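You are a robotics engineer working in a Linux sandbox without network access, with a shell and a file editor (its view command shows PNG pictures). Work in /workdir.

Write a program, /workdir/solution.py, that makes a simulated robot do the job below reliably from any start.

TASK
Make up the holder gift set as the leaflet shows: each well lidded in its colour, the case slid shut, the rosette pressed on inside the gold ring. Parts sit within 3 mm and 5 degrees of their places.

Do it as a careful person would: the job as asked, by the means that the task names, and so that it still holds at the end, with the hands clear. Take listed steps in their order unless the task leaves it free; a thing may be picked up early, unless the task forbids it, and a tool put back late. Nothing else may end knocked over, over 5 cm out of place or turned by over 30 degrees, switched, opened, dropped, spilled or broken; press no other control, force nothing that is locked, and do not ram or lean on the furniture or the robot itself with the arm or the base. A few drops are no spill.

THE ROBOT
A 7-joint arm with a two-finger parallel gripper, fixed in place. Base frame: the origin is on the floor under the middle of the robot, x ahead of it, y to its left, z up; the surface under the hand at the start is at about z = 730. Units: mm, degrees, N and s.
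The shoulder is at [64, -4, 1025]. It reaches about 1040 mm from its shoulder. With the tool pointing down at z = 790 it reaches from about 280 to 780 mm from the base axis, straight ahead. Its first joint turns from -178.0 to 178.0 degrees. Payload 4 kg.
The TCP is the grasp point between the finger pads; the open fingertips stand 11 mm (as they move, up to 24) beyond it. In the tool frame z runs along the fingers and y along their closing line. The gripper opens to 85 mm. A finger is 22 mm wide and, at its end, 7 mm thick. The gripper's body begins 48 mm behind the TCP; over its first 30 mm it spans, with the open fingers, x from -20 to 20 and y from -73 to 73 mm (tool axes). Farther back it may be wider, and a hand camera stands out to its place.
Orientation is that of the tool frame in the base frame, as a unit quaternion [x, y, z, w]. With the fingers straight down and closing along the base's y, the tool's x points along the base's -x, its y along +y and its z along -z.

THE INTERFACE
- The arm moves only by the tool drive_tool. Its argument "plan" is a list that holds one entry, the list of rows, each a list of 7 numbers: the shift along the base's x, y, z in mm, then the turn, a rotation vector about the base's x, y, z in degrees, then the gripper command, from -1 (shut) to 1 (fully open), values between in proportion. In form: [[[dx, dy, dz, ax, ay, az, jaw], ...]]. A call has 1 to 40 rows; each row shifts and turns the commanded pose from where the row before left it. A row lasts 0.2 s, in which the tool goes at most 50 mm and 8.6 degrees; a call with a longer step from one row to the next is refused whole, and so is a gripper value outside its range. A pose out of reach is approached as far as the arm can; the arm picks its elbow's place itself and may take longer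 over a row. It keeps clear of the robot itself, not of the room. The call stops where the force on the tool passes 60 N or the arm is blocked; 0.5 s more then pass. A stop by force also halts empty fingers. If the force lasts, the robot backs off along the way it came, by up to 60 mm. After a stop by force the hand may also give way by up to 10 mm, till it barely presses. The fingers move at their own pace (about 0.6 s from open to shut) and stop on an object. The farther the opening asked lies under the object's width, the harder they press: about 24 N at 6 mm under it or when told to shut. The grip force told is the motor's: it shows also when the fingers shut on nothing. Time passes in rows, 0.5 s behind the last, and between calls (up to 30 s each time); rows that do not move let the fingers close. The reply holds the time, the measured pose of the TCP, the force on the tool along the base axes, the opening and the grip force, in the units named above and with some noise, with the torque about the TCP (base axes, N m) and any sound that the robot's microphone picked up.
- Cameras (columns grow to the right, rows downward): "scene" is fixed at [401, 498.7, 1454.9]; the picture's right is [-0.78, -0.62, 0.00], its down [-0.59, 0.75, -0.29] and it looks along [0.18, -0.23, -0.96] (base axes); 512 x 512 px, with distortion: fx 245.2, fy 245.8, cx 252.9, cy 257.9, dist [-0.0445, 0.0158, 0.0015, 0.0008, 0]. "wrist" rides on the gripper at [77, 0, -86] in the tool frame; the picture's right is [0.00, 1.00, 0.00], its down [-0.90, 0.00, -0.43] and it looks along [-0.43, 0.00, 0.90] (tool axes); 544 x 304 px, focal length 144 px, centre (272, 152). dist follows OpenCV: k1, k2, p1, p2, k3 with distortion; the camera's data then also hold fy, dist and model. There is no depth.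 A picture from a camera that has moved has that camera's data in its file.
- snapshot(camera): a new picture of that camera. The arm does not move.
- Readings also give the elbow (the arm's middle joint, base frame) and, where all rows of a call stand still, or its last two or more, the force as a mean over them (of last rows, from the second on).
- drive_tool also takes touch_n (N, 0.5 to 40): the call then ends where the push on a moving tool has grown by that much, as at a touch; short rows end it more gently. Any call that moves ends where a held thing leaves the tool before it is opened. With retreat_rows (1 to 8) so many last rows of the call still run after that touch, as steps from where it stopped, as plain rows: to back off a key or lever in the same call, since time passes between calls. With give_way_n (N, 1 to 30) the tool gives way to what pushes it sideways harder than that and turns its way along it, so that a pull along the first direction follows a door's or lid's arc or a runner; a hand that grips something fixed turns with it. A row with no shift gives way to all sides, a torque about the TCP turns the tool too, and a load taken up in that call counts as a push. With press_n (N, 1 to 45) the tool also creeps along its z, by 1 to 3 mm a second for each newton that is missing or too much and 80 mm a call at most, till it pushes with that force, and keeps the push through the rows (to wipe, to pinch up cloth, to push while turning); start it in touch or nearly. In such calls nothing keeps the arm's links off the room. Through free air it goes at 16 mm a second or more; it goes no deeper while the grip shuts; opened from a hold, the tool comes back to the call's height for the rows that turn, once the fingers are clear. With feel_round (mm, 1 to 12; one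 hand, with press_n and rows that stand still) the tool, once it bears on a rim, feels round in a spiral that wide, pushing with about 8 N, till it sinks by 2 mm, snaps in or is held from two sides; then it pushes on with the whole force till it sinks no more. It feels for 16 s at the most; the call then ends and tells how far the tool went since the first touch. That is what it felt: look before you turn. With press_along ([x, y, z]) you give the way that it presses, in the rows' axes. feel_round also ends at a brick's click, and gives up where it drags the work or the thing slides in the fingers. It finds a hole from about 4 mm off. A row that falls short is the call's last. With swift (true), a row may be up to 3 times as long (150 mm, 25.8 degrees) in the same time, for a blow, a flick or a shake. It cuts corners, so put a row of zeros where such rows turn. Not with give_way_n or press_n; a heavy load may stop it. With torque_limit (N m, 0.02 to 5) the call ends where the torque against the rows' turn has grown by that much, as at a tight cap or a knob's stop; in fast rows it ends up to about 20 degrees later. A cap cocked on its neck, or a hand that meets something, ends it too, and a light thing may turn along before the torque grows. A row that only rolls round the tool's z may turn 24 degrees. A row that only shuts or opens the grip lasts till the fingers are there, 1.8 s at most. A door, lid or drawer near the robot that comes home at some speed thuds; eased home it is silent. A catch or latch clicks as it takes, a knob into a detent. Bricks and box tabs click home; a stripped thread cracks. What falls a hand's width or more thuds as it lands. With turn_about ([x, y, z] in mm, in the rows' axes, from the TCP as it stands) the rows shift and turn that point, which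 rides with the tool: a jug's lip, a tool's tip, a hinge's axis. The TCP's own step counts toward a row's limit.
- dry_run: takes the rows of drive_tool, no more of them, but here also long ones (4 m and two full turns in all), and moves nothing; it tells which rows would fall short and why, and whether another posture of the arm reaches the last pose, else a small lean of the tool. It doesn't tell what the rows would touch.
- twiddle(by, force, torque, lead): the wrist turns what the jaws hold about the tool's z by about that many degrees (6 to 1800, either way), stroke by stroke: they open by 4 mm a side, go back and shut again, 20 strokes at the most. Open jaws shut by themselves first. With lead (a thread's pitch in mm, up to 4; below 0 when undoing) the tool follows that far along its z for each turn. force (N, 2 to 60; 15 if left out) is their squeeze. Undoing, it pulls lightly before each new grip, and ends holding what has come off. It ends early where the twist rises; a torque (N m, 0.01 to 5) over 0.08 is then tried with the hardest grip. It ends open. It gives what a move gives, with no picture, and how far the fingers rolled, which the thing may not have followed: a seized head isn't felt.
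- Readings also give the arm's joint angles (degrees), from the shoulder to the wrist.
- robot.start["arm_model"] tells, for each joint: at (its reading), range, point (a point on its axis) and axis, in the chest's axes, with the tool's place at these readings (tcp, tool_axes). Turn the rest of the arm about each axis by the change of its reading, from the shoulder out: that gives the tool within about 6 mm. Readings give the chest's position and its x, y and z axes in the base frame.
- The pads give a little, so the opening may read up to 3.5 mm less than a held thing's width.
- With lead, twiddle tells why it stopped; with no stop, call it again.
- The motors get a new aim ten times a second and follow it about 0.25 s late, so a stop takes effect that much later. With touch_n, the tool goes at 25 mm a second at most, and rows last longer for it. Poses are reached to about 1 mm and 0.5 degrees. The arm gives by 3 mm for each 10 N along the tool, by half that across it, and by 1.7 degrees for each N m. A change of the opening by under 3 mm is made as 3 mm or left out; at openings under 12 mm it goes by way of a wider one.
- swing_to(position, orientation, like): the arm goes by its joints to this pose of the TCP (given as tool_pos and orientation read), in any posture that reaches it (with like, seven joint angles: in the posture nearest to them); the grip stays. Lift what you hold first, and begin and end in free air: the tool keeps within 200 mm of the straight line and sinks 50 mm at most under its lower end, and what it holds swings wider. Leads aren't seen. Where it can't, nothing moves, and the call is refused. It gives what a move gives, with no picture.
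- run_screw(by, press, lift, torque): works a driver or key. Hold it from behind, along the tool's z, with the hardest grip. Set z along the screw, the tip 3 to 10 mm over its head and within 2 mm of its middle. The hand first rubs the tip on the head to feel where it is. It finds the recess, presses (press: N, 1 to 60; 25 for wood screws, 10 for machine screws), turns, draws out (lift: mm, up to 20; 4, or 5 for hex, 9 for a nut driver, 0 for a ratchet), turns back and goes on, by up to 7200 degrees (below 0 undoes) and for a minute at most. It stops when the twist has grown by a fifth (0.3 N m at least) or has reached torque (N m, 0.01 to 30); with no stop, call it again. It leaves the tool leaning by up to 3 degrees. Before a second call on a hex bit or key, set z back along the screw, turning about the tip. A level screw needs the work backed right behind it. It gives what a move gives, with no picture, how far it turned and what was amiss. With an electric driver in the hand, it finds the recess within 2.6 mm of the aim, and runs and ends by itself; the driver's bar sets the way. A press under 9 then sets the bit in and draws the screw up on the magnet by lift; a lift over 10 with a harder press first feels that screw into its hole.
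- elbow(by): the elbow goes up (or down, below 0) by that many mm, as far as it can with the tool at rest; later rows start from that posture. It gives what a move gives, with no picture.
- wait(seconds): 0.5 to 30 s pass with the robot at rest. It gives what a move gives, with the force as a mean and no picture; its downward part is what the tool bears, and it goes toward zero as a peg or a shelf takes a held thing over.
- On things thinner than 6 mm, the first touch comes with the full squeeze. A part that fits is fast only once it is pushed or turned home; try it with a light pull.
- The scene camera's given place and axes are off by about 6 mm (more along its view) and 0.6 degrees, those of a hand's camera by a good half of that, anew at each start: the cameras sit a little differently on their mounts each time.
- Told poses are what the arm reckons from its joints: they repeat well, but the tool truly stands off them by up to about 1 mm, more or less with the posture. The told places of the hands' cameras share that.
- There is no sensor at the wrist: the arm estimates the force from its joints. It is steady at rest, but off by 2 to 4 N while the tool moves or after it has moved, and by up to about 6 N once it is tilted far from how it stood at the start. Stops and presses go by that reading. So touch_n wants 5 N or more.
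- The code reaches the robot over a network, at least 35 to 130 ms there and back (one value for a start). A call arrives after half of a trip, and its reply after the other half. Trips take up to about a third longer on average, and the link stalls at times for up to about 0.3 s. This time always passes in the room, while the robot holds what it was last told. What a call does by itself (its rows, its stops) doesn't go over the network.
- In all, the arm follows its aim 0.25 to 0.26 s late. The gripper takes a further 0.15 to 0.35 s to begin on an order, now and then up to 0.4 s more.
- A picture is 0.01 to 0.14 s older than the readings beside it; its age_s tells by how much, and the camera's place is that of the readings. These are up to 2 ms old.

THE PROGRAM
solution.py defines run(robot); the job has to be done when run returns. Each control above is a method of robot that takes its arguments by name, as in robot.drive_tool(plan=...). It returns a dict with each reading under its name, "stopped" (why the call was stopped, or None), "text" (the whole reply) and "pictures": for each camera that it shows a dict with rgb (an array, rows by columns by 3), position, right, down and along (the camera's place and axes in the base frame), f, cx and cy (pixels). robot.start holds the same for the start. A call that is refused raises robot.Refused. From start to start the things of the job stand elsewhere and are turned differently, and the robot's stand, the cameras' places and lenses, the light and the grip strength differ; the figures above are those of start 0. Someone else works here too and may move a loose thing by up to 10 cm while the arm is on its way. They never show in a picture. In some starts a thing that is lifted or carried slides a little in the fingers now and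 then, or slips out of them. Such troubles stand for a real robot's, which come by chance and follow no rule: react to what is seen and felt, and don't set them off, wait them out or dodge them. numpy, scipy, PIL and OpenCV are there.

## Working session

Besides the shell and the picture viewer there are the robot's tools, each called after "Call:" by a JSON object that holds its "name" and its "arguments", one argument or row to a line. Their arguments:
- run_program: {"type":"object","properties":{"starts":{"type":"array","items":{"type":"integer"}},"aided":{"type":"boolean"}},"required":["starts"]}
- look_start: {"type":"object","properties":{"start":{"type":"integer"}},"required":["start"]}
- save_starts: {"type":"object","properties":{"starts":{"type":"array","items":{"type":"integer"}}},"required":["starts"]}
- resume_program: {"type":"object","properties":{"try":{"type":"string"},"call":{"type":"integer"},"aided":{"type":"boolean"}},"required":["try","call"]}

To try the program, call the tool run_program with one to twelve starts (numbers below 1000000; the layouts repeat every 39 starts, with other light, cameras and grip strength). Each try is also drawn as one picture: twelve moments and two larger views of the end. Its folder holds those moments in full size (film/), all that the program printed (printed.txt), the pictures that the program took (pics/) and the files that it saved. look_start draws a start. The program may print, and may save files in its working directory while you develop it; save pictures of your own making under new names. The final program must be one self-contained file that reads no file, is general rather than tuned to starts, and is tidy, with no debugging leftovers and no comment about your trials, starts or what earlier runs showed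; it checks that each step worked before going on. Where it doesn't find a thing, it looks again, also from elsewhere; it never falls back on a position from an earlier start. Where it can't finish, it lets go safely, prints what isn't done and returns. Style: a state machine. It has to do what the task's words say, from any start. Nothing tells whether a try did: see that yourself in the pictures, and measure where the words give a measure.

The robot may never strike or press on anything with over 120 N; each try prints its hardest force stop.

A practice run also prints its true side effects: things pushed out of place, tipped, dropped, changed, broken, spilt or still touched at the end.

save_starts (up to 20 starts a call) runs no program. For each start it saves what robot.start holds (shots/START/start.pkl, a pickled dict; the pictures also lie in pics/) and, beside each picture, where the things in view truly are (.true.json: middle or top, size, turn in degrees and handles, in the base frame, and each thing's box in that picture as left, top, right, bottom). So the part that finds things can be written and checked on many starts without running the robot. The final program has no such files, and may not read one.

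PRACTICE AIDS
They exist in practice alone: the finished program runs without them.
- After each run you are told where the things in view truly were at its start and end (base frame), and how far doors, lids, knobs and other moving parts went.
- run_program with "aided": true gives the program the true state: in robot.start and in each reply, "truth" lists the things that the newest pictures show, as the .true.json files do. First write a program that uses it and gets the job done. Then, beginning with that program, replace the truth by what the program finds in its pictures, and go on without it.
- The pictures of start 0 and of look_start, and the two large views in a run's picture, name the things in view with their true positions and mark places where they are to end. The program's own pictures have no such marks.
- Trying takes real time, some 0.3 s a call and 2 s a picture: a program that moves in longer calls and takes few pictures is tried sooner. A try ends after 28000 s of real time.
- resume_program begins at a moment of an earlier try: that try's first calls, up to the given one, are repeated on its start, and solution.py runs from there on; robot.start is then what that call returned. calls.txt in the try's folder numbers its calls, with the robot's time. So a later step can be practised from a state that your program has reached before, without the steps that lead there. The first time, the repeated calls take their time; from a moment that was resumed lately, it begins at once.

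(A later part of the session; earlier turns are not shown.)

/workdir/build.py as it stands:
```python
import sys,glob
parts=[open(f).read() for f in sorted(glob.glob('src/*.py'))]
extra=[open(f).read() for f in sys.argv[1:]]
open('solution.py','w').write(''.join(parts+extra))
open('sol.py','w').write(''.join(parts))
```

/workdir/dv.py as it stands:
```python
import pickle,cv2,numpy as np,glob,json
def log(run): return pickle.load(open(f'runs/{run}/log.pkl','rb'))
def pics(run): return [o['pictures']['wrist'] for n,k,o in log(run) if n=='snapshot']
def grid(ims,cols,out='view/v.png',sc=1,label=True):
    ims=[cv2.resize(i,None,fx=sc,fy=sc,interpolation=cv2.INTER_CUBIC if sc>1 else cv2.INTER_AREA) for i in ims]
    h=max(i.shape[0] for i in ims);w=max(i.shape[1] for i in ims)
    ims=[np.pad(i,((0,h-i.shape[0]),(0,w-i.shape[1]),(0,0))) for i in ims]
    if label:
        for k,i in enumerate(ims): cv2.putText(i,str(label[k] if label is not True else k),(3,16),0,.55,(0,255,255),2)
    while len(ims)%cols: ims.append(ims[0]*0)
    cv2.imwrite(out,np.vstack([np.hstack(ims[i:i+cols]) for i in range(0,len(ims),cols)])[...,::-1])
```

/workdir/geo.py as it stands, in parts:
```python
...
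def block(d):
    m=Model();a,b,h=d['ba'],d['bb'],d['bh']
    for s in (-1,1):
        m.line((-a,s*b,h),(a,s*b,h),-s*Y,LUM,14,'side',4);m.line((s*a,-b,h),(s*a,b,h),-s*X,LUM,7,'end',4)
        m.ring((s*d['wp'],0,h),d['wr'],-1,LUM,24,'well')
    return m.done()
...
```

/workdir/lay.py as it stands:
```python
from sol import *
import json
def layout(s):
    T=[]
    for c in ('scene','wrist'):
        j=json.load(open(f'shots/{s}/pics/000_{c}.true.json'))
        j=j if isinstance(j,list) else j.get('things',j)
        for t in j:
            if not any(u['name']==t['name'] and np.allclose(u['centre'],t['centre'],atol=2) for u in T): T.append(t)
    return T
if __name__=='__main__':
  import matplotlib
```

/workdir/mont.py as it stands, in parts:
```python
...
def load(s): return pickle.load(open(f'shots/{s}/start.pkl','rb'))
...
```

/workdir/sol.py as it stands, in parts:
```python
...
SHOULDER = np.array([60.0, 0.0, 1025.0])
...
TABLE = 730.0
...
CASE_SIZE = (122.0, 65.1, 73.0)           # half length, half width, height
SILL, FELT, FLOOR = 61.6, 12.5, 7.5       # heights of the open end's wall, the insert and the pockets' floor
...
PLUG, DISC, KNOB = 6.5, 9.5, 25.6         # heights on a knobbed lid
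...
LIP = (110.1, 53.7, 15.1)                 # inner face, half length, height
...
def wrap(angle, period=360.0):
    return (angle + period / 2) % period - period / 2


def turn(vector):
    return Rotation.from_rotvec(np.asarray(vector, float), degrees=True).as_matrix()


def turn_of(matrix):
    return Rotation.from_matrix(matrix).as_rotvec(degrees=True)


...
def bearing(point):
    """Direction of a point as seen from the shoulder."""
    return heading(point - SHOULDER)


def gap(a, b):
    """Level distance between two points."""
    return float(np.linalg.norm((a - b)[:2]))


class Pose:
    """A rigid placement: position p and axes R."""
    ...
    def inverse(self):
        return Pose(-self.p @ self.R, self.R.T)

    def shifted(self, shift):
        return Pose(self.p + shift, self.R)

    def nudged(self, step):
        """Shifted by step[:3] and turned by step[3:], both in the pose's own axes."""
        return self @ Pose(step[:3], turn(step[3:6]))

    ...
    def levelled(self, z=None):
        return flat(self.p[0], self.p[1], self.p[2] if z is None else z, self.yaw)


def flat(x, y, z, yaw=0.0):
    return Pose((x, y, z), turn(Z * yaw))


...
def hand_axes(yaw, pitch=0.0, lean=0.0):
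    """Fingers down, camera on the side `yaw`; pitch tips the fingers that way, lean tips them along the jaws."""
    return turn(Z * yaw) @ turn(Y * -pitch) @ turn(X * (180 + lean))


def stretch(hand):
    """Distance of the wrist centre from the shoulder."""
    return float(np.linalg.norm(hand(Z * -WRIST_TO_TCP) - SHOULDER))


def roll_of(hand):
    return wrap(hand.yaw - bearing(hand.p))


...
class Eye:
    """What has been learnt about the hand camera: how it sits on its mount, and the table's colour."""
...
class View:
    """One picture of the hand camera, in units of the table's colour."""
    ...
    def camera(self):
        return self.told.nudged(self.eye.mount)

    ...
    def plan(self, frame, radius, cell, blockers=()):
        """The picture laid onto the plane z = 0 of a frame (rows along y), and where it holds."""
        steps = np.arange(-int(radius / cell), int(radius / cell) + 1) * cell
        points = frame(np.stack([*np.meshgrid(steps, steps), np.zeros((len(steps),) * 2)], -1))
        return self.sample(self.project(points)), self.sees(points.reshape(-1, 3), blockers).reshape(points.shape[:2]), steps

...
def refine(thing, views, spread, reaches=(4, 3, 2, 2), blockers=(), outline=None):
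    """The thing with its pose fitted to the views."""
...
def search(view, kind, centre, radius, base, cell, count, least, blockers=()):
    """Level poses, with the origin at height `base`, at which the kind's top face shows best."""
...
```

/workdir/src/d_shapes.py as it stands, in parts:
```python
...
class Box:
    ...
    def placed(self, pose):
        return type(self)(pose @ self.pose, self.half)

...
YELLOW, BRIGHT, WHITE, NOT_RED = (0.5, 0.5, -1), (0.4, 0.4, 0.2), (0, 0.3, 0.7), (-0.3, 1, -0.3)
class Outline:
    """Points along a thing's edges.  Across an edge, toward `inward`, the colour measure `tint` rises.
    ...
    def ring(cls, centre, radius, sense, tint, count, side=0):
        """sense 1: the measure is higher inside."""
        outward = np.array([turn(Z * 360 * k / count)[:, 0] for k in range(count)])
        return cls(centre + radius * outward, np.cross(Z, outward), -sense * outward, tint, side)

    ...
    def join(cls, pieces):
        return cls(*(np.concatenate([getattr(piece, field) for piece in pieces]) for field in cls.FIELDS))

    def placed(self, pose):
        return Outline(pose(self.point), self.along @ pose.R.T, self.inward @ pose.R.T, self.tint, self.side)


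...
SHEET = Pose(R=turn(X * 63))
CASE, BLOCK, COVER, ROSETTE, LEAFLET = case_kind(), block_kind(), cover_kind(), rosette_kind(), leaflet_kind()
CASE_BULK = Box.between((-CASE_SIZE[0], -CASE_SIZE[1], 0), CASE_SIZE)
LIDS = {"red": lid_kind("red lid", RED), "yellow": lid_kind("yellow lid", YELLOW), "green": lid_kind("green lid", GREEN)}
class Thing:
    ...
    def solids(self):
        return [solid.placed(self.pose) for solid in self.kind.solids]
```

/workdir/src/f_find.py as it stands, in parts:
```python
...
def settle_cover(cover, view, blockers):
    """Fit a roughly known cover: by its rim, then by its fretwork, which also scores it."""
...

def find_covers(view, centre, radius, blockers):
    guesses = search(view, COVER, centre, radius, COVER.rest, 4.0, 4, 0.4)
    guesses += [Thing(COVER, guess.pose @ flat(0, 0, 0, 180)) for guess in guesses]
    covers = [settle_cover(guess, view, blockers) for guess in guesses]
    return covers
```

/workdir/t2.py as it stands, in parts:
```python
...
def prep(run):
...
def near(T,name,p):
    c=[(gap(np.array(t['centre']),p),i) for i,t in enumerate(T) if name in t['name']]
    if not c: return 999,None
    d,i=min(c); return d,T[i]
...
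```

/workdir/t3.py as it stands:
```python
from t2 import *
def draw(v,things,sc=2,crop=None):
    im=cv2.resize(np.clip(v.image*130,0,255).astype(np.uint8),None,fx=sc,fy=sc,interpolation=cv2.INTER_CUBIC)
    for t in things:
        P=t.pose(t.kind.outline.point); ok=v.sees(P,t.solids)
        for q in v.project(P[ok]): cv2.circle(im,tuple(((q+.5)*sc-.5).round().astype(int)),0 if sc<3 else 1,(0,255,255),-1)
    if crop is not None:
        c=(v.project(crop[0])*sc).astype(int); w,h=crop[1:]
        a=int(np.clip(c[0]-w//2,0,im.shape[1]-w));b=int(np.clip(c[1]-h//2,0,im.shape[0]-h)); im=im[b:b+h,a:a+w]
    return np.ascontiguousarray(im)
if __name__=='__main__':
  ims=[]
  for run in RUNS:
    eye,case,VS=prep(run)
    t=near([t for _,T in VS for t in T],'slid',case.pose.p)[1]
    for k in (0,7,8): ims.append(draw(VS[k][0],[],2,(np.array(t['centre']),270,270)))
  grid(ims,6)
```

```bash
cd /workdir; cat lib0.py; python3 - <<'EOF'
import json
for c in ('scene','wrist'):
    j=json.load(open(f'/workdir/shots/17/pics/000_{c}.true.json')); print(type(j), str(j)[:600])
from lay import *
for s in (1,4,17,35): print([(t['name'][:6],t['centre']) for t in layout(s) if t['name'][:3] in ('pre','sli','lea')], len(layout(s)))
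EOF
```

```text
import numpy as np, cv2, pickle
from scipy.spatial.transform import Rotation as Rot
U=np.array([1,-1,0])/2**.5; V=np.array([1,1,0])/2**.5; Z=np.array([0,0,1.])

def tool_R(psi, pitch=0.0):
    """psi: direction in which the camera stands from the tool axis; pitch>0: tips point that way."""
    base = np.array([[1., 0, 0], [0, -1, 0], [0, 0, -1]])
    return Rot.from_euler('z', psi, degrees=True).as_matrix() @ Rot.from_euler('y', -pitch, degrees=True).as_matrix() @ base

class Arm:
    def __init__(s, robot):
        s.r = robot; s.last = robot.start; s.jaw = 1.0; s.sync(); s.log=[]
    def sync(s):
        s.p = np.array(s.last['tool_pos'], float); s.R = Rot.from_quat(s.last['orientation']).as_matrix()
    def swing(s,p,R,like=None):
        kw={} if like is None else dict(like=list(map(float,like)))
        s.last=s.r.swing_to(position=list(map(float,p)),orientation=list(map(float,Rot.from_matrix(R).as_quat())),**kw); s.sync()
        return s.last
    def go(s, p=None, R=None, jaw=None, step=40, **kw):
        p = s.p if p is None else np.array(p, float); R = s.R if R is None else R
        if jaw is not None: s.jaw = jaw
        d = p - s.p; rv = Rot.from_matrix(R @ s.R.T).as_rotvec(degrees=True)
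        n = max(1, int(np.ceil(max(np.linalg.norm(d) / step, np.linalg.norm(rv) / 8))))
        rows = [list(map(float, np.r_[d / n, rv / n, s.jaw]))] * n
        for k in range(0, n, 40):
            s.last = s.r.drive_tool(plan=[rows[k:k + 40]], **kw)
        s.p, s.R = p, R
        e=np.array(s.last['tool_pos'])-p; er=Rot.from_matrix(Rot.from_quat(s.last['orientation']).as_matrix()@R.T).as_rotvec(degrees=True)
        print('go',p.round(1),'err',e.round(1),er.round(2),'q',s.last['joint angles'],'F',s.last['wrist_force'],s.last['stopped'] or '')
        if s.last['stopped'] or np.linalg.norm(e)>4 or np.linalg.norm(er)>2: print('STOP', s.last['text']); s.sync()
        return s.last
    def snap(s, name, cam='wrist'):
        r = s.r.snapshot(camera=cam); r['pose']={k:v for k,v in s.last.items() if k!='pictures'}
        pickle.dump(r, open(f'{name}.pkl', 'wb'))
        return r
CAM = np.array([77., 0, -86])
def look(target, dist, psi, pitch=0):
    R=tool_R(psi,pitch); d=R@np.array([-0.58,0,0.81])
    return np.array(target)-d*dist-R@CAM, R
<class 'dict'> {'time_s': 0.0, 'things': [{'name': 'waxed holder block', 'centre': [379.0, 486.0, 746.0], 'size': [92.0, 45.0, 33.0], 'yaw': -122.0, 'tilt': 0, 'foot_top_z': [730.0, 763.0], 'box': [211, 207, 229, 223]}, {'name': 'waxed holder block', 'centre': [398.0, 243.0, 746.0], 'size': [92.0, 45.0, 33.0], 'yaw': 29.0, 'tilt': 0, 'foot_top_z': [730.0, 763.0], 'box': [223, 232, 248, 251]}, {'name': 'waxed holder block', 'centre': [260.0, 328.0, 746.0], 'size': [92.0, 45.0, 33.0], 'yaw': 171.0, 'tilt': 0, 'foot_top_z': [730.0, 763.0], 'box': [184, 228, 209, 242]}, {'name': 'knobbed lid', 'centre': [810.0, 
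<class 'dict'> {'time_s': 0.0, 'things': [{'name': 'waxed holder block', 'centre': [379.0, 486.0, 746.0], 'size': [92.0, 45.0, 33.0], 'yaw': -122.0, 'tilt': 0, 'foot_top_z': [730.0, 763.0], 'box': [462, 61, 516, 101]}, {'name': 'waxed holder block', 'centre': [398.0, 243.0, 746.0], 'size': [92.0, 45.0, 33.0], 'yaw': 29.0, 'tilt': 0, 'foot_top_z': [730.0, 763.0], 'box': [371, 67, 404, 112]}, {'name': 'waxed holder block', 'centre': [260.0, 328.0, 746.0], 'size': [92.0, 45.0, 33.0], 'yaw': 171.0, 'tilt': 0, 'foot_top_z': [730.0, 763.0], 'box': [421, 0, 480, 49]}, {'name': 'knobbed lid', 'centre': [810.0, 14.0,
[('slidin', [713.0, 10.0, 748.0])] 11
[('slidin', [626.0, -68.0, 753.0])] 15
[('slidin', [718.0, -73.0, 752.0])] 11
[('slidin', [818.0, -34.0, 751.0])] 14
```

```bash
cd /workdir; python3 - <<'EOF'
from lay import *
for s in range(39):
    T=layout(s); c=[t for t in T if t['name'][:3]=='sli']
    if not c: print(s,'none'); continue
    t=c[0]; P=flat(*t['centre'][:2],748,t['yaw']); lip=P((111,0,0))
    best={}
    for side in (90,-90):
      for lean in (0,10,-10,20,-20):
        for pitch in range(0,41,5):
            for off in (0,-40):
                R=hand_axes(t['yaw']+side,pitch,lean); tip=lip+turn(Z*(t['yaw']+side))@X*off+Z*(2+11*np.sin(np.radians(pitch)))
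                H=Pose(tip-R[:,2]*24,R)
                if stretch(H)<716 and abs(roll_of(H))<150: best.setdefault(side,[]).append((abs(lean),pitch,off))
    print(s,t['centre'],t['yaw'],t['tilt'],t['foot_top_z'],'d',round(gap(lip,SHOULDER)),'rel',round(wrap(t['yaw']-bearing(lip))),{k:min(v) for k,v in best.items()})
EOF
```

```text
0 [681.0, 110.0, 747.0] -176.0 4 [730.0, 765.0] d 520 rel 173 {90: (0, 0, -40), -90: (0, 0, -40)}
1 [713.0, 10.0, 748.0] -136.0 6 [730.0, 767.0] d 577 rel -129 {90: (0, 0, -40), -90: (0, 0, -40)}
2 [685.0, -18.0, 748.0] 93.0 8 [730.0, 767.0] d 626 rel 84 {-90: (0, 0, -40)}
3 [783.0, 109.0, 749.0] 82.0 5 [730.0, 769.0] d 770 rel 65 {-90: (0, 5, -40)}
4 [626.0, -68.0, 753.0] 137.0 5 [733.0, 773.0] d 485 rel 136 {90: (0, 0, -40), -90: (0, 0, -40)}
5 [721.0, -60.0, 750.0] -159.0 5 [730.0, 769.0] d 566 rel -149 {90: (0, 0, -40), -90: (0, 0, -40)}
6 [730.0, 108.0, 752.0] -13.0 6 [730.0, 774.0] d 783 rel -19 {90: (10, 5, -40), -90: (20, 0, -40)}
7 [744.0, -60.0, 752.0] -51.0 0 [742.0, 762.0] d 768 rel -40 {90: (0, 10, -40), -90: (20, 0, -40)}
8 [705.0, 64.0, 743.0] 38.0 1 [730.0, 756.0] d 744 rel 28 {90: (10, 0, 0), -90: (0, 10, -40)}
9 [775.0, 66.0, 748.0] -153.0 4 [730.0, 766.0] d 616 rel -154 {90: (0, 0, -40), -90: (0, 0, -40)}
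10 [645.0, -42.0, 752.0] 129.0 0 [742.0, 762.0] d 517 rel 124 {90: (0, 0, -40), -90: (0, 0, -40)}
11 [807.0, -57.0, 747.0] -12.0 7 [730.0, 764.0] d 859 rel -7 {}
12 [620.0, 144.0, 748.0] 50.0 5 [730.0, 765.0] d 672 rel 30 {90: (0, 0, -40), -90: (0, 0, -40)}
13 [612.0, 33.0, 752.0] -45.0 0 [742.0, 762.0] d 632 rel -41 {90: (0, 0, -40), -90: (0, 0, -40)}
14 [718.0, -3.0, 752.0] -45.0 0 [742.0, 762.0] d 741 rel -39 {90: (0, 5, -40), -90: (10, 0, 0)}
15 [726.0, -93.0, 753.0] -50.0 6 [730.0, 777.0] d 759 rel -36 {90: (0, 10, -40), -90: (10, 0, 0)}
16 [648.0, -3.0, 752.0] -45.0 0 [742.0, 762.0] d 671 rel -38 {90: (0, 0, -40), -90: (0, 0, -40)}
17 [718.0, -73.0, 752.0] -45.0 0 [742.0, 762.0] d 752 rel -33 {90: (0, 10, -40), -90: (10, 0, 0)}
18 [757.0, 55.0, 747.0] 64.0 3 [730.0, 764.0] d 762 rel 52 {90: (20, 0, 0), -90: (0, 5, -40)}
19 [683.0, -38.0, 752.0] -45.0 0 [742.0, 762.0] d 711 rel -36 {90: (0, 0, -40), -90: (0, 0, 0)}
20 [593.0, 18.0, 743.0] 45.0 2 [730.0, 757.0] d 619 rel 36 {90: (0, 0, -40), -90: (0, 0, -40)}
21 [700.0, -155.0, 751.0] -35.0 5 [730.0, 772.0] d 763 rel -18 {90: (10, 0, -40), -90: (10, 0, 0)}
22 [756.0, -10.0, 748.0] 150.0 4 [730.0, 767.0] d 602 rel 146 {90: (0, 0, -40), -90: (0, 0, -40)}
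23 [666.0, 4.0, 752.0] -45.0 0 [742.0, 762.0] d 689 rel -39 {90: (0, 0, -40), -90: (0, 0, 0)}
24 [711.0, 151.0, 749.0] -118.0 6 [730.0, 768.0] d 601 rel -123 {90: (0, 0, -40), -90: (0, 0, -40)}
25 [750.0, 18.0, 747.0] 109.0 7 [730.0, 765.0] d 665 rel 98 {-90: (0, 0, -40)}
26 [648.0, -3.0, 752.0] -45.0 0 [742.0, 762.0] d 671 rel -38 {90: (0, 0, -40), -90: (0, 0, -40)}
27 [743.0, 44.0, 750.0] 132.0 9 [730.0, 769.0] d 622 rel 120 {90: (0, 0, 0), -90: (0, 0, -40)}
28 [648.0, -73.0, 752.0] -45.0 0 [742.0, 762.0] d 683 rel -32 {90: (0, 0, -40), -90: (0, 0, -40)}
29 [863.0, 32.0, 747.0] 139.0 7 [730.0, 764.0] d 727 rel 131 {90: (10, 0, 0), -90: (0, 0, -40)}
30 [679.0, -63.0, 748.0] -115.0 4 [731.0, 765.0] d 595 rel -99 {90: (0, 0, -40)}
31 [727.0, 39.0, 748.0] 26.0 6 [730.0, 767.0] d 772 rel 19 {90: (20, 0, -40), -90: (10, 0, -40)}
32 [713.0, 15.0, 753.0] 141.0 5 [733.0, 774.0] d 573 rel 132 {90: (0, 0, -40), -90: (0, 0, -40)}
33 [713.0, -131.0, 752.0] -31.0 0 [742.0, 762.0] d 771 rel -17 {90: (10, 0, -40), -90: (20, 0, -40)}
34 [857.0, -72.0, 749.0] 85.0 9 [730.0, 768.0] d 808 rel 82 {-90: (0, 10, -40)}
35 [818.0, -34.0, 751.0] -5.0 5 [730.0, 771.0] d 870 rel -2 {}
36 [780.0, 137.0, 747.0] -40.0 4 [730.0, 764.0] d 808 rel -45 {90: (0, 20, -40)}
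37 [794.0, 10.0, 749.0] 152.0 9 [730.0, 768.0] d 639 rel 146 {90: (0, 0, -40), -90: (0, 0, -40)}
38 [664.0, -107.0, 752.0] -25.0 0 [742.0, 762.0] d 721 rel -13 {90: (0, 0, -40), -90: (10, 0, -40)}
```

```bash
cd /workdir; python3 - <<'EOF'
from sol import *
from dv import *
np.set_printoptions(suppress=True,precision=2)
for run in ('007_start17','007_start4'):
  L=log(run); aim=None
  for n,k,o in L:
    if n=='swing_to': aim=Pose(k['position'],Rotation.from_quat(k['orientation']).as_matrix())
    if n=='drive_tool' and aim is not None:
        for r in k['plan'][0]: aim=Pose(aim.p+r[:3],turn(r[3:6])@aim.R)
    if 'tool_pos' in o: rd=Pose(o['tool_pos'],Rotation.from_quat(o['orientation']).as_matrix())
    if n=='snapshot':
        h=View(o['pictures']['wrist'],Eye(),85).hand
        a=aim.inverse()@h; b=h.inverse()@rd
        print('cam-aim',a.p,turn_of(a.R),' read-cam',b.p,turn_of(b.R))
EOF
```

```text
cam-aim [0.16 1.29 0.33] [-0.1  -0.18 -0.08]  read-cam [-0.33 -0.7  -0.37] [ 0.01 -0.03  0.1 ]
cam-aim [-0.14  0.61  0.33] [-0.06 -0.12  0.03]  read-cam [-0.37 -0.61 -0.2 ] [ 0.03  0.05 -0.04]
cam-aim [ 0.66 -0.75 -0.6 ] [-0.13  0.08 -0.1 ]  read-cam [-0.29 -0.01 -0.2 ] [ 0.02 -0.04  0.01]
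cam-aim [-0.03  1.43 -1.43] [-0.07 -0.09 -0.1 ]  read-cam [0.54 0.2  0.13] [ 0.02 -0.01  0.03]
cam-aim [ 1.89 -0.65 -0.52] [0.04 0.21 0.07]  read-cam [-0.5  -0.62 -0.  ] [0.1  0.03 0.02]
cam-aim [ 2.74 -0.79  0.62] [-0.23 -0.35  0.1 ]  read-cam [-0.71 -0.35 -0.41] [-0.01 -0.03 -0.03]
cam-aim [ 3.26 -0.68 -0.18] [-0.16 -0.11  0.15]  read-cam [-0.7  -0.47 -0.16] [-0.08 -0.01  0.03]
cam-aim [3.3  0.61 0.08] [-0.11 -0.22  0.14]  read-cam [-0.32 -1.31 -0.36] [0.01 0.03 0.07]
cam-aim [3.28 0.09 1.02] [ 0.25 -0.18 -0.09]  read-cam [-0.79 -0.65 -0.47] [ 0.1  -0.04  0.03]
cam-aim [ 2.93 -0.36  2.04] [ 0.13 -0.15  0.03]  read-cam [-0.95 -0.68 -0.58] [ 0.02 -0.04  0.09]
cam-aim [-0.32  0.17  0.37] [-0.07  0.23 -0.07]  read-cam [ 0.09 -0.38  0.08] [ 0.12 -0.03 -0.04]
cam-aim [-0.13  0.26  0.02] [0.12 0.02 0.04]  read-cam [-0.38 -0.4   0.12] [ 0.06 -0.   -0.02]
cam-aim [ 0.24  0.15 -0.2 ] [-0.16  0.22  0.14]  read-cam [ 0.15 -1.05 -0.2 ] [-0.06 -0.15 -0.08]
cam-aim [-1.34  0.06 -0.87] [-0.25 -0.05  0.14]  read-cam [0.72 0.41 0.17] [-0.    0.05 -0.11]
cam-aim [ 0.59  0.63 -0.53] [-0.28 -0.03  0.11]  read-cam [ 0.23 -0.63 -0.01] [ 0.19 -0.07 -0.05]
cam-aim [ 0.52 -0.01  0.26] [-0.05 -0.2   0.01]  read-cam [ 0.1  -0.49 -0.52] [ 0.15 -0.04 -0.02]
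cam-aim [ 1.25  0.78 -0.42] [ 0.07 -0.06  0.  ]  read-cam [-0.51 -0.32 -0.12] [ 0.1  -0.04 -0.01]
cam-aim [ 1.42  1.14 -0.23] [ 0.13 -0.19  0.05]  read-cam [-0.13 -0.5  -0.19] [0.16 0.04 0.08]
cam-aim [1.58 0.92 1.38] [-0.05 -0.15 -0.09]  read-cam [-0.01 -0.49 -0.18] [ 0.03 -0.04 -0.06]
cam-aim [2.26 0.73 1.18] [-0.19 -0.2  -0.15]  read-cam [-0.1  -0.77 -0.39] [ 0.08 -0.12  0.1 ]
```

```bash
cd /workdir; python3 - <<'EOF'
s=open('/workdir/src/f_find.py').read()
i=s.index('def find_covers')
s=s[:i]+'''def lip_evidence(view, cover, blockers):
    """How well the rim, and the redder wood of the lip, agree with the cover lying this way round."""
    colours = view.colours(cover.pose([(LIP[0] + 5, y, LIP[2]) for y in range(-45, 46, 10)]), blockers)
    reddish = (colours[:, 1] < 0.72 * colours[:, 0]).sum() - 0.5 * len(colours)
    return reddish / 20 + refine(cover, [view], (0.1, 0, 0, 0, 0, 0), (2,), blockers, COVER.face).score


def find_covers(view, centre, radius, blockers):
    guesses = search(view, COVER, centre, radius, COVER.rest, 4.0, 5, 0.4, blockers)
    guesses += [guess.turned(180) for guess in guesses]
    best = max((settle_cover(guess, view, blockers) for guess in guesses), key=lambda cover: cover.score, default=None)
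    if best is None or best.score < 0.5 or best.pose.tilt > 20 or abs(best.pose.p[2] - COVER.rest) > 22:
        return []
    return [max((best, best.turned(180)), key=lambda cover: lip_evidence(view, cover, blockers))]


def rings(radii, z):
    return np.concatenate([Outline.ring((0, 0, z), radius, 1, BRIGHT, 20).point for radius in radii])


def shades(colours):
    """Hue (-180 to 180), saturation and value."""
    hsv = cv2.cvtColor(np.maximum(colours, 0).reshape(1, -1, 3), cv2.COLOR_RGB2HSV).reshape(colours.shape)
    return wrap(hsv[..., 0]), hsv[..., 1], hsv[..., 2]


def bare(colours):
    _, saturation, value = shades(colours)
    return (saturation < 0.15) & (value > 0.55) & (value < 1.2)


def stands_on_table(view, thing, radius, blockers):
    """Tells a thing from a printed picture of it."""
    colours = view.colours(thing.pose(rings((radius, radius + 6), 0)), blockers + thing.solids)
    return len(colours) >= 8 and bare(colours).mean() > 0.4


def round_kind(view, pose, blockers):
    """Which of the round things has the colours seen at this pose."""
    colours = view.colours(pose(rings((10, 13, 16), DISC)), blockers)
    if len(colours) < 20:
        return None
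    hue, saturation, value = shades(colours)
    mottle = np.subtract(*np.percentile(value, (85, 15))) / max(np.median(value), 0.01)
    hue, saturation, value = np.median([hue, saturation, value], axis=1)
    if -18 < hue < 12 and saturation > 0.4 and value > 0.7:
        return LIDS["red"]
    if 105 < hue < 165 and saturation > 0.24:
        return LIDS["green"]
    if 30 < hue < 62 and saturation > 0.48:
        if mottle < 0.28 and value > 1.0 and hue > 39:
            return LIDS["yellow"]
        if mottle > 0.3 and value < 1.3:
            return ROSETTE
    return None


def find_lids(view, centre, radius, blockers):
    lids = []
    for kind in LIDS.values():
        for guess in search(view, kind, centre, radius, TABLE, 2.0, 12, 0.55, blockers):
            lid = refine(guess, [view], (5, 5, 0, 0, 0, 0), (3, 2, 2), blockers)
            if lid.score > 0.55 and round_kind(view, lid.pose, blockers + lid.solids[:1]) is kind:
                lids.append(lid)
    return [lid for lid in lids if stands_on_table(view, lid, 32, blockers)]


def centre_rosette(view, rosette):
    """Move the pose to the middle of the patch that differs in colour from what the rosette stands on."""
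    pose = rosette.pose
    for _ in range(3):
        image, _, steps = view.plan(pose.shifted(Z * 7), 26, 0.5)
        x, y = np.meshgrid(steps, steps)
        distance = np.hypot(x, y)
        tone = image / np.maximum(image.sum(2, keepdims=True), 0.05)
        contrast = np.linalg.norm(tone - np.median(tone[(distance > 24) & (distance < 26)], axis=0), axis=2)
        patch = (distance < 13) | (distance < 25.5) & (contrast > 0.5 * np.median(contrast[distance < 17]))
        pose = pose.nudged([x[patch].mean(), y[patch].mean(), 0, 0, 0, 0])
    return Thing(ROSETTE, pose, rosette.score)


def find_rosettes(view, centre, radius, blockers):
    guesses = search(view, ROSETTE, centre, radius, TABLE, 2.0, 12, 0.6, blockers)
    return [centre_rosette(view, guess) for guess in guesses
            if round_kind(view, guess.pose, blockers) is ROSETTE and stands_on_table(view, guess, 32, blockers)]


def find_blocks(view, centre, radius, blockers):
    blocks = [refine(guess, [view], (5, 5, 0, 0, 0, 5), (3, 2, 2), blockers)
              for guess in search(view, BLOCK, centre, radius, TABLE, 2.0, 6, 0.55, blockers)]
    return [block for block in blocks if block.score > 0.87 and stands_on_table(view, block, 58, blockers)]


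def find_case(view):
    guesses = search(view, CASE, view.camera.p, 450, TABLE, 3.5, 3, 0.4)
    cases = [refine(guess, [view], (15, 15, 8, 0, 0, 5), (5, 4, 3, 2, 2)) for guess in guesses]
    for case in sorted(cases, key=lambda case: -case.score):
        felt = view.colours(case.pose([(x, y, FELT) for x in (-35, 35) for y in range(-40, 41, 8)]), case.solids)
        if case.score > 0.45 and len(felt) >= 6 and np.mean(felt[:, 1] < 0.45 * felt[:, 0]) > 0.7:
            return Thing(CASE, case.pose.levelled(TABLE))
    return None


def find_leaflets(view, bench, blockers):
    """Sheets that stand behind the case and face the robot."""
    leaflets = []
    for guess in search(view, LEAFLET, view.camera.p, 650, TABLE, 6.0, 14, 0.6, blockers):
        local = bench.inverse() @ guess.pose
        paper = view.colours(guess.pose(SHEET([(x, 15, 0) for x in range(-200, 201, 10)])))
        table = view.colours(guess.pose([(x, -15, 0) for x in range(-200, 201, 10)]))
        if (abs(local.yaw) < 25 and local.p[1] > CASE_SIZE[1] and min(len(paper), len(table)) >= 10
                and bare(table).mean() > 0.6 and np.median(paper.min(1)) > 1.15 * np.median(table)):
            leaflets.append(refine(guess, [view], (40, 8, 0, 0, 0, 4), (8, 6, 4, 3, 2), blockers))
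    return [leaflet for leaflet in leaflets if leaflet.score > 0.55]


def distinct(things, apart):
    """Of things that lie closer than `apart`, only the best."""
    kept = []
    for thing in sorted(things, key=lambda thing: -thing.score):
        if all(gap(thing.pose.p, other.pose.p) > apart for other in kept):
            kept.append(thing)
    return kept


FINDERS = {BLOCK: find_blocks, COVER: find_covers, ROSETTE: find_rosettes, **dict.fromkeys(LIDS.values(), find_lids)}
'''
open('/workdir/src/f_find.py','w').write(s)
s=open('/workdir/src/d_shapes.py').read()
s+='''
    def turned(self, yaw):
        return Thing(self.kind, self.pose @ flat(0, 0, 0, yaw), self.score)
'''
open('/workdir/src/d_shapes.py','w').write(s)
EOF
python3 build.py
cat > t7.py <<'EOF'
from t3 import *
from multiprocessing import Pool
NM={BLOCK:'block',COVER:'slid',ROSETTE:'stick'}
def one(run):
    cv2.setNumThreads(1)
    eye,case,VS=prep(run); allT=[t for _,T in VS for t in T]; B=[CASE_BULK.placed(case.pose)]; out=run+' '
    c=find_case(VS[0][0]); out+=f'case {None if c is None else round(gap(c.pose.p,case.pose.p),1)}\n'; L=[]
    for k,(v,T) in enumerate(VS):
        if k in (2,3,4): continue
        out+=f'  {k}: '
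        for f in (find_blocks,find_lids,find_rosettes,find_covers):
            for t in distinct(f(v,v.camera.p,450,B),25):
                d,tt=near(allT,NM.get(t.kind,'knob'),t.pose((4.6*(t.kind is COVER),0,0)))
                out+=f'{t.kind.name[:3]} {d:.1f}{"!!!" if d>6 or (t.kind is COVER and abs(wrap(t.pose.yaw-tt["yaw"]))>5) else ""} '
        out+='\n'; L+=find_leaflets(v,case.pose,B)
    t=near(allT,'leaf',case.pose.p)[1]; l=case.pose.inverse()@flat(*t['centre'][:2],730,t['yaw'])@flat(0,-96.5,0)
    out+=f'  true {l.p[:2].round()} '+' '.join(f'{(case.pose.inverse()@l.pose).p[:2].round()}{l.score:.2f}' for l in distinct(L,350))
    return out
if __name__=='__main__':
    print('\n'.join(Pool(2).map(one,RUNS)))
EOF
export OMP_NUM_THREADS=1 OPENBLAS_NUM_THREADS=1; time python3 t7.py
```

```text
007_start17 case 0.1
  0: blo 0.3 blo 0.2 red 0.8 yel 0.6 gre 1.1 yel 0.3 red 1.0 gre 0.6 ros 1.1 cov 0.7 
  1: blo 1.1 blo 0.5 yel 0.5 gre 1.1 yel 0.4 red 1.1 ros 1.8 cov 1.3 
  5: 
  6: blo 0.6 blo 0.8 red 0.7 ros 1.6 
  7: blo 0.5 blo 0.8 yel 1.2 yel 0.8 gre 1.4 red 1.2 gre 1.6 ros 0.9 cov 1.8 
  8: red 1.6 yel 0.8 yel 0.6 ros 985.5!!! cov 1.4 
  9: ros 984.5!!! 
  true [ 60. 177.] [ 62. 180.]0.97 [-692.  151.]0.76 [-299.  426.]0.73 [690. 426.]0.64
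007_start18 case 0.3
  0: blo 1.1 blo 1.3 red 1.2 red 1.2 yel 0.7 yel 1.2 gre 1.9 gre 0.4 ros 2.2 cov 0.2 
  1: blo 2.4 blo 1.6 yel 1.1 gre 1.1 red 1.0 ros 2.8 cov 1.7 
  5: blo 1.5 
  6: blo 0.7 blo 1.5 yel 0.4 yel 0.6 red 0.7 gre 0.4 ros 0.5 ros 362.8!!! 
  7: blo 2.5 blo 1.7 red 1.1 yel 1.2 gre 1.3 ros 2.7 cov 2.1 
  8: gre 1.3 cov 0.3 
  9: 
  true [67. 99.] [-711.  150.]0.96 [-226.  426.]0.71 [723. 426.]0.65
007_start35 case 1.0
  0: blo 1.5 blo 1.0 blo 0.6 red 0.9 red 0.8 yel 1.1 yel 1.2 gre 1.3 gre 1.4 ros 2.0 ros 555.0!!! 
  1: blo 1.5 blo 1.8 yel 0.8 gre 0.8 ros 2.5 cov 7.6!!! 
  5: ros 2.0 
  6: blo 1.1 red 2.0 yel 1.3 gre 1.6 ros 1.5 
  7: blo 1.2 blo 1.2 yel 0.6 gre 0.9 yel 2.4 ros 1.6 cov 1.8 
  8: yel 1.6 red 2.1 gre 1.5 
  9: 
  true [-39. 150.] [-42. 153.]0.91 [-721.  146.]0.72 [-347.  426.]0.56 [311. 425.]0.55
007_start36 case 0.2
  0: blo 0.6 blo 1.7 blo 0.9 red 1.1 red 1.5 yel 0.7 yel 1.9 gre 1.7 gre 1.1 cov 1.8 
  1: blo 1.4 blo 1.0 red 1.6 red 1.2 ros 4.2 cov 2.3 
  5: ros 3.6 
  6: blo 0.4 blo 1.7 red 1.8 yel 2.1 red 2.3 ros 2.9 
  7: blo 1.5 blo 1.0 red 1.8 red 1.2 yel 1.6 ros 4.0 cov 2.3 
  8: red 2.7 cov 1.7 
  9: 
  true [113. 144.] [114. 148.]1.00 [-545.  427.]0.76 [602. 427.]0.73 [-156.  426.]0.66
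007_start29 case 0.5
  0: blo 1.3 blo 1.2 blo 1.1 red 1.7 yel 0.8 yel 0.7 gre 1.4 gre 1.0 ros 0.5 cov 1.5 
  1: blo 2.9 blo 1.8 yel 1.3 gre 0.8 red 1.4 red 3.5 ros 3.9 cov 1.7 
  5: 
  6: blo 1.4 red 2.2 yel 1.7 gre 1.2 ros 2.9 
  7: blo 2.3 blo 1.4 yel 1.0 gre 1.0 red 1.4 red 3.1 ros 3.5 cov 1.7 
  8: blo 1.1 red 0.7 yel 1.0 gre 0.8 ros 969.2!!! cov 0.9 
  9: ros 965.9!!! 
  true [ 90. 151.] [ 89. 153.]0.99 [-710.  149.]0.95
007_start33 case 0.4
  0: blo 0.4 blo 1.0 blo 1.1 red 0.3 yel 0.8 yel 0.8 gre 1.6 gre 0.1 ros 2.2 cov 6.2!!! 
  1: blo 1.0 blo 0.3 red 0.5 yel 0.6 red 0.3 gre 0.6 yel 0.7 ros 2.9 cov 3.8 
  5: 
  6: blo 1.0 blo 1.0 yel 0.1 gre 0.7 gre 1.2 red 0.9 ros 2.4 
  7: blo 1.1 blo 0.8 red 0.9 yel 1.1 red 1.3 gre 0.5 gre 1.3 ros 2.3 cov 1.9 
  8: yel 1.6 ros 928.8!!! cov 2.5 
  9: 
  true [-82. 160.] [-91. 165.]0.97 [-710.  150.]0.96 [693. 425.]0.70
007_start4 case 0.4
  0: blo 1.5 blo 0.5 red 2.5 yel 1.2 gre 0.2 gre 2.5 red 2.1 ros 2.1 cov 1.2 
  1: blo 1.1 red 2.2 yel 0.8 gre 0.4 gre 1.4 ros 2.0 cov 1.6 
  5: ros 0.2 
  6: blo 0.7 yel 2.0 gre 1.1 gre 2.1 red 3.5 ros 3.5 
  7: blo 1.0 red 2.4 yel 0.7 gre 0.2 gre 1.7 ros 1.8 cov 1.2 
  8: yel 1.4 red 1.4 ros 968.7!!! 
  9: 
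  true [ 37. 190.] [ 39. 193.]0.96 [682. 426.]0.90 [-737.  146.]0.68
007_start11 case 0.5
  0: blo 0.9 blo 0.7 blo 0.6 red 1.0 red 1.3 yel 1.0 yel 0.5 gre 0.5 gre 1.6 ros 1.6 
  1: blo 0.5 blo 0.1 red 0.6 yel 0.6 gre 0.3 ros 2.4 cov 1.6 
  5: 
  6: blo 1.1 blo 1.0 red 1.4 yel 1.0 red 2.0 yel 1.6 
  7: blo 0.9 blo 0.4 red 0.8 yel 0.7 gre 0.9 ros 3.3 cov 1.4 
  8: yel 0.1 cov 1.4 
  9: ros 1012.3!!! 
  true [ -2. 150.] [-711.  152.]0.96 [ -5. 153.]0.91 [-324.  426.]0.68 [717. 424.]0.65 [327. 425.]0.58
real	2m18.708s
user	4m29.591s
sys	0m2.323s
```

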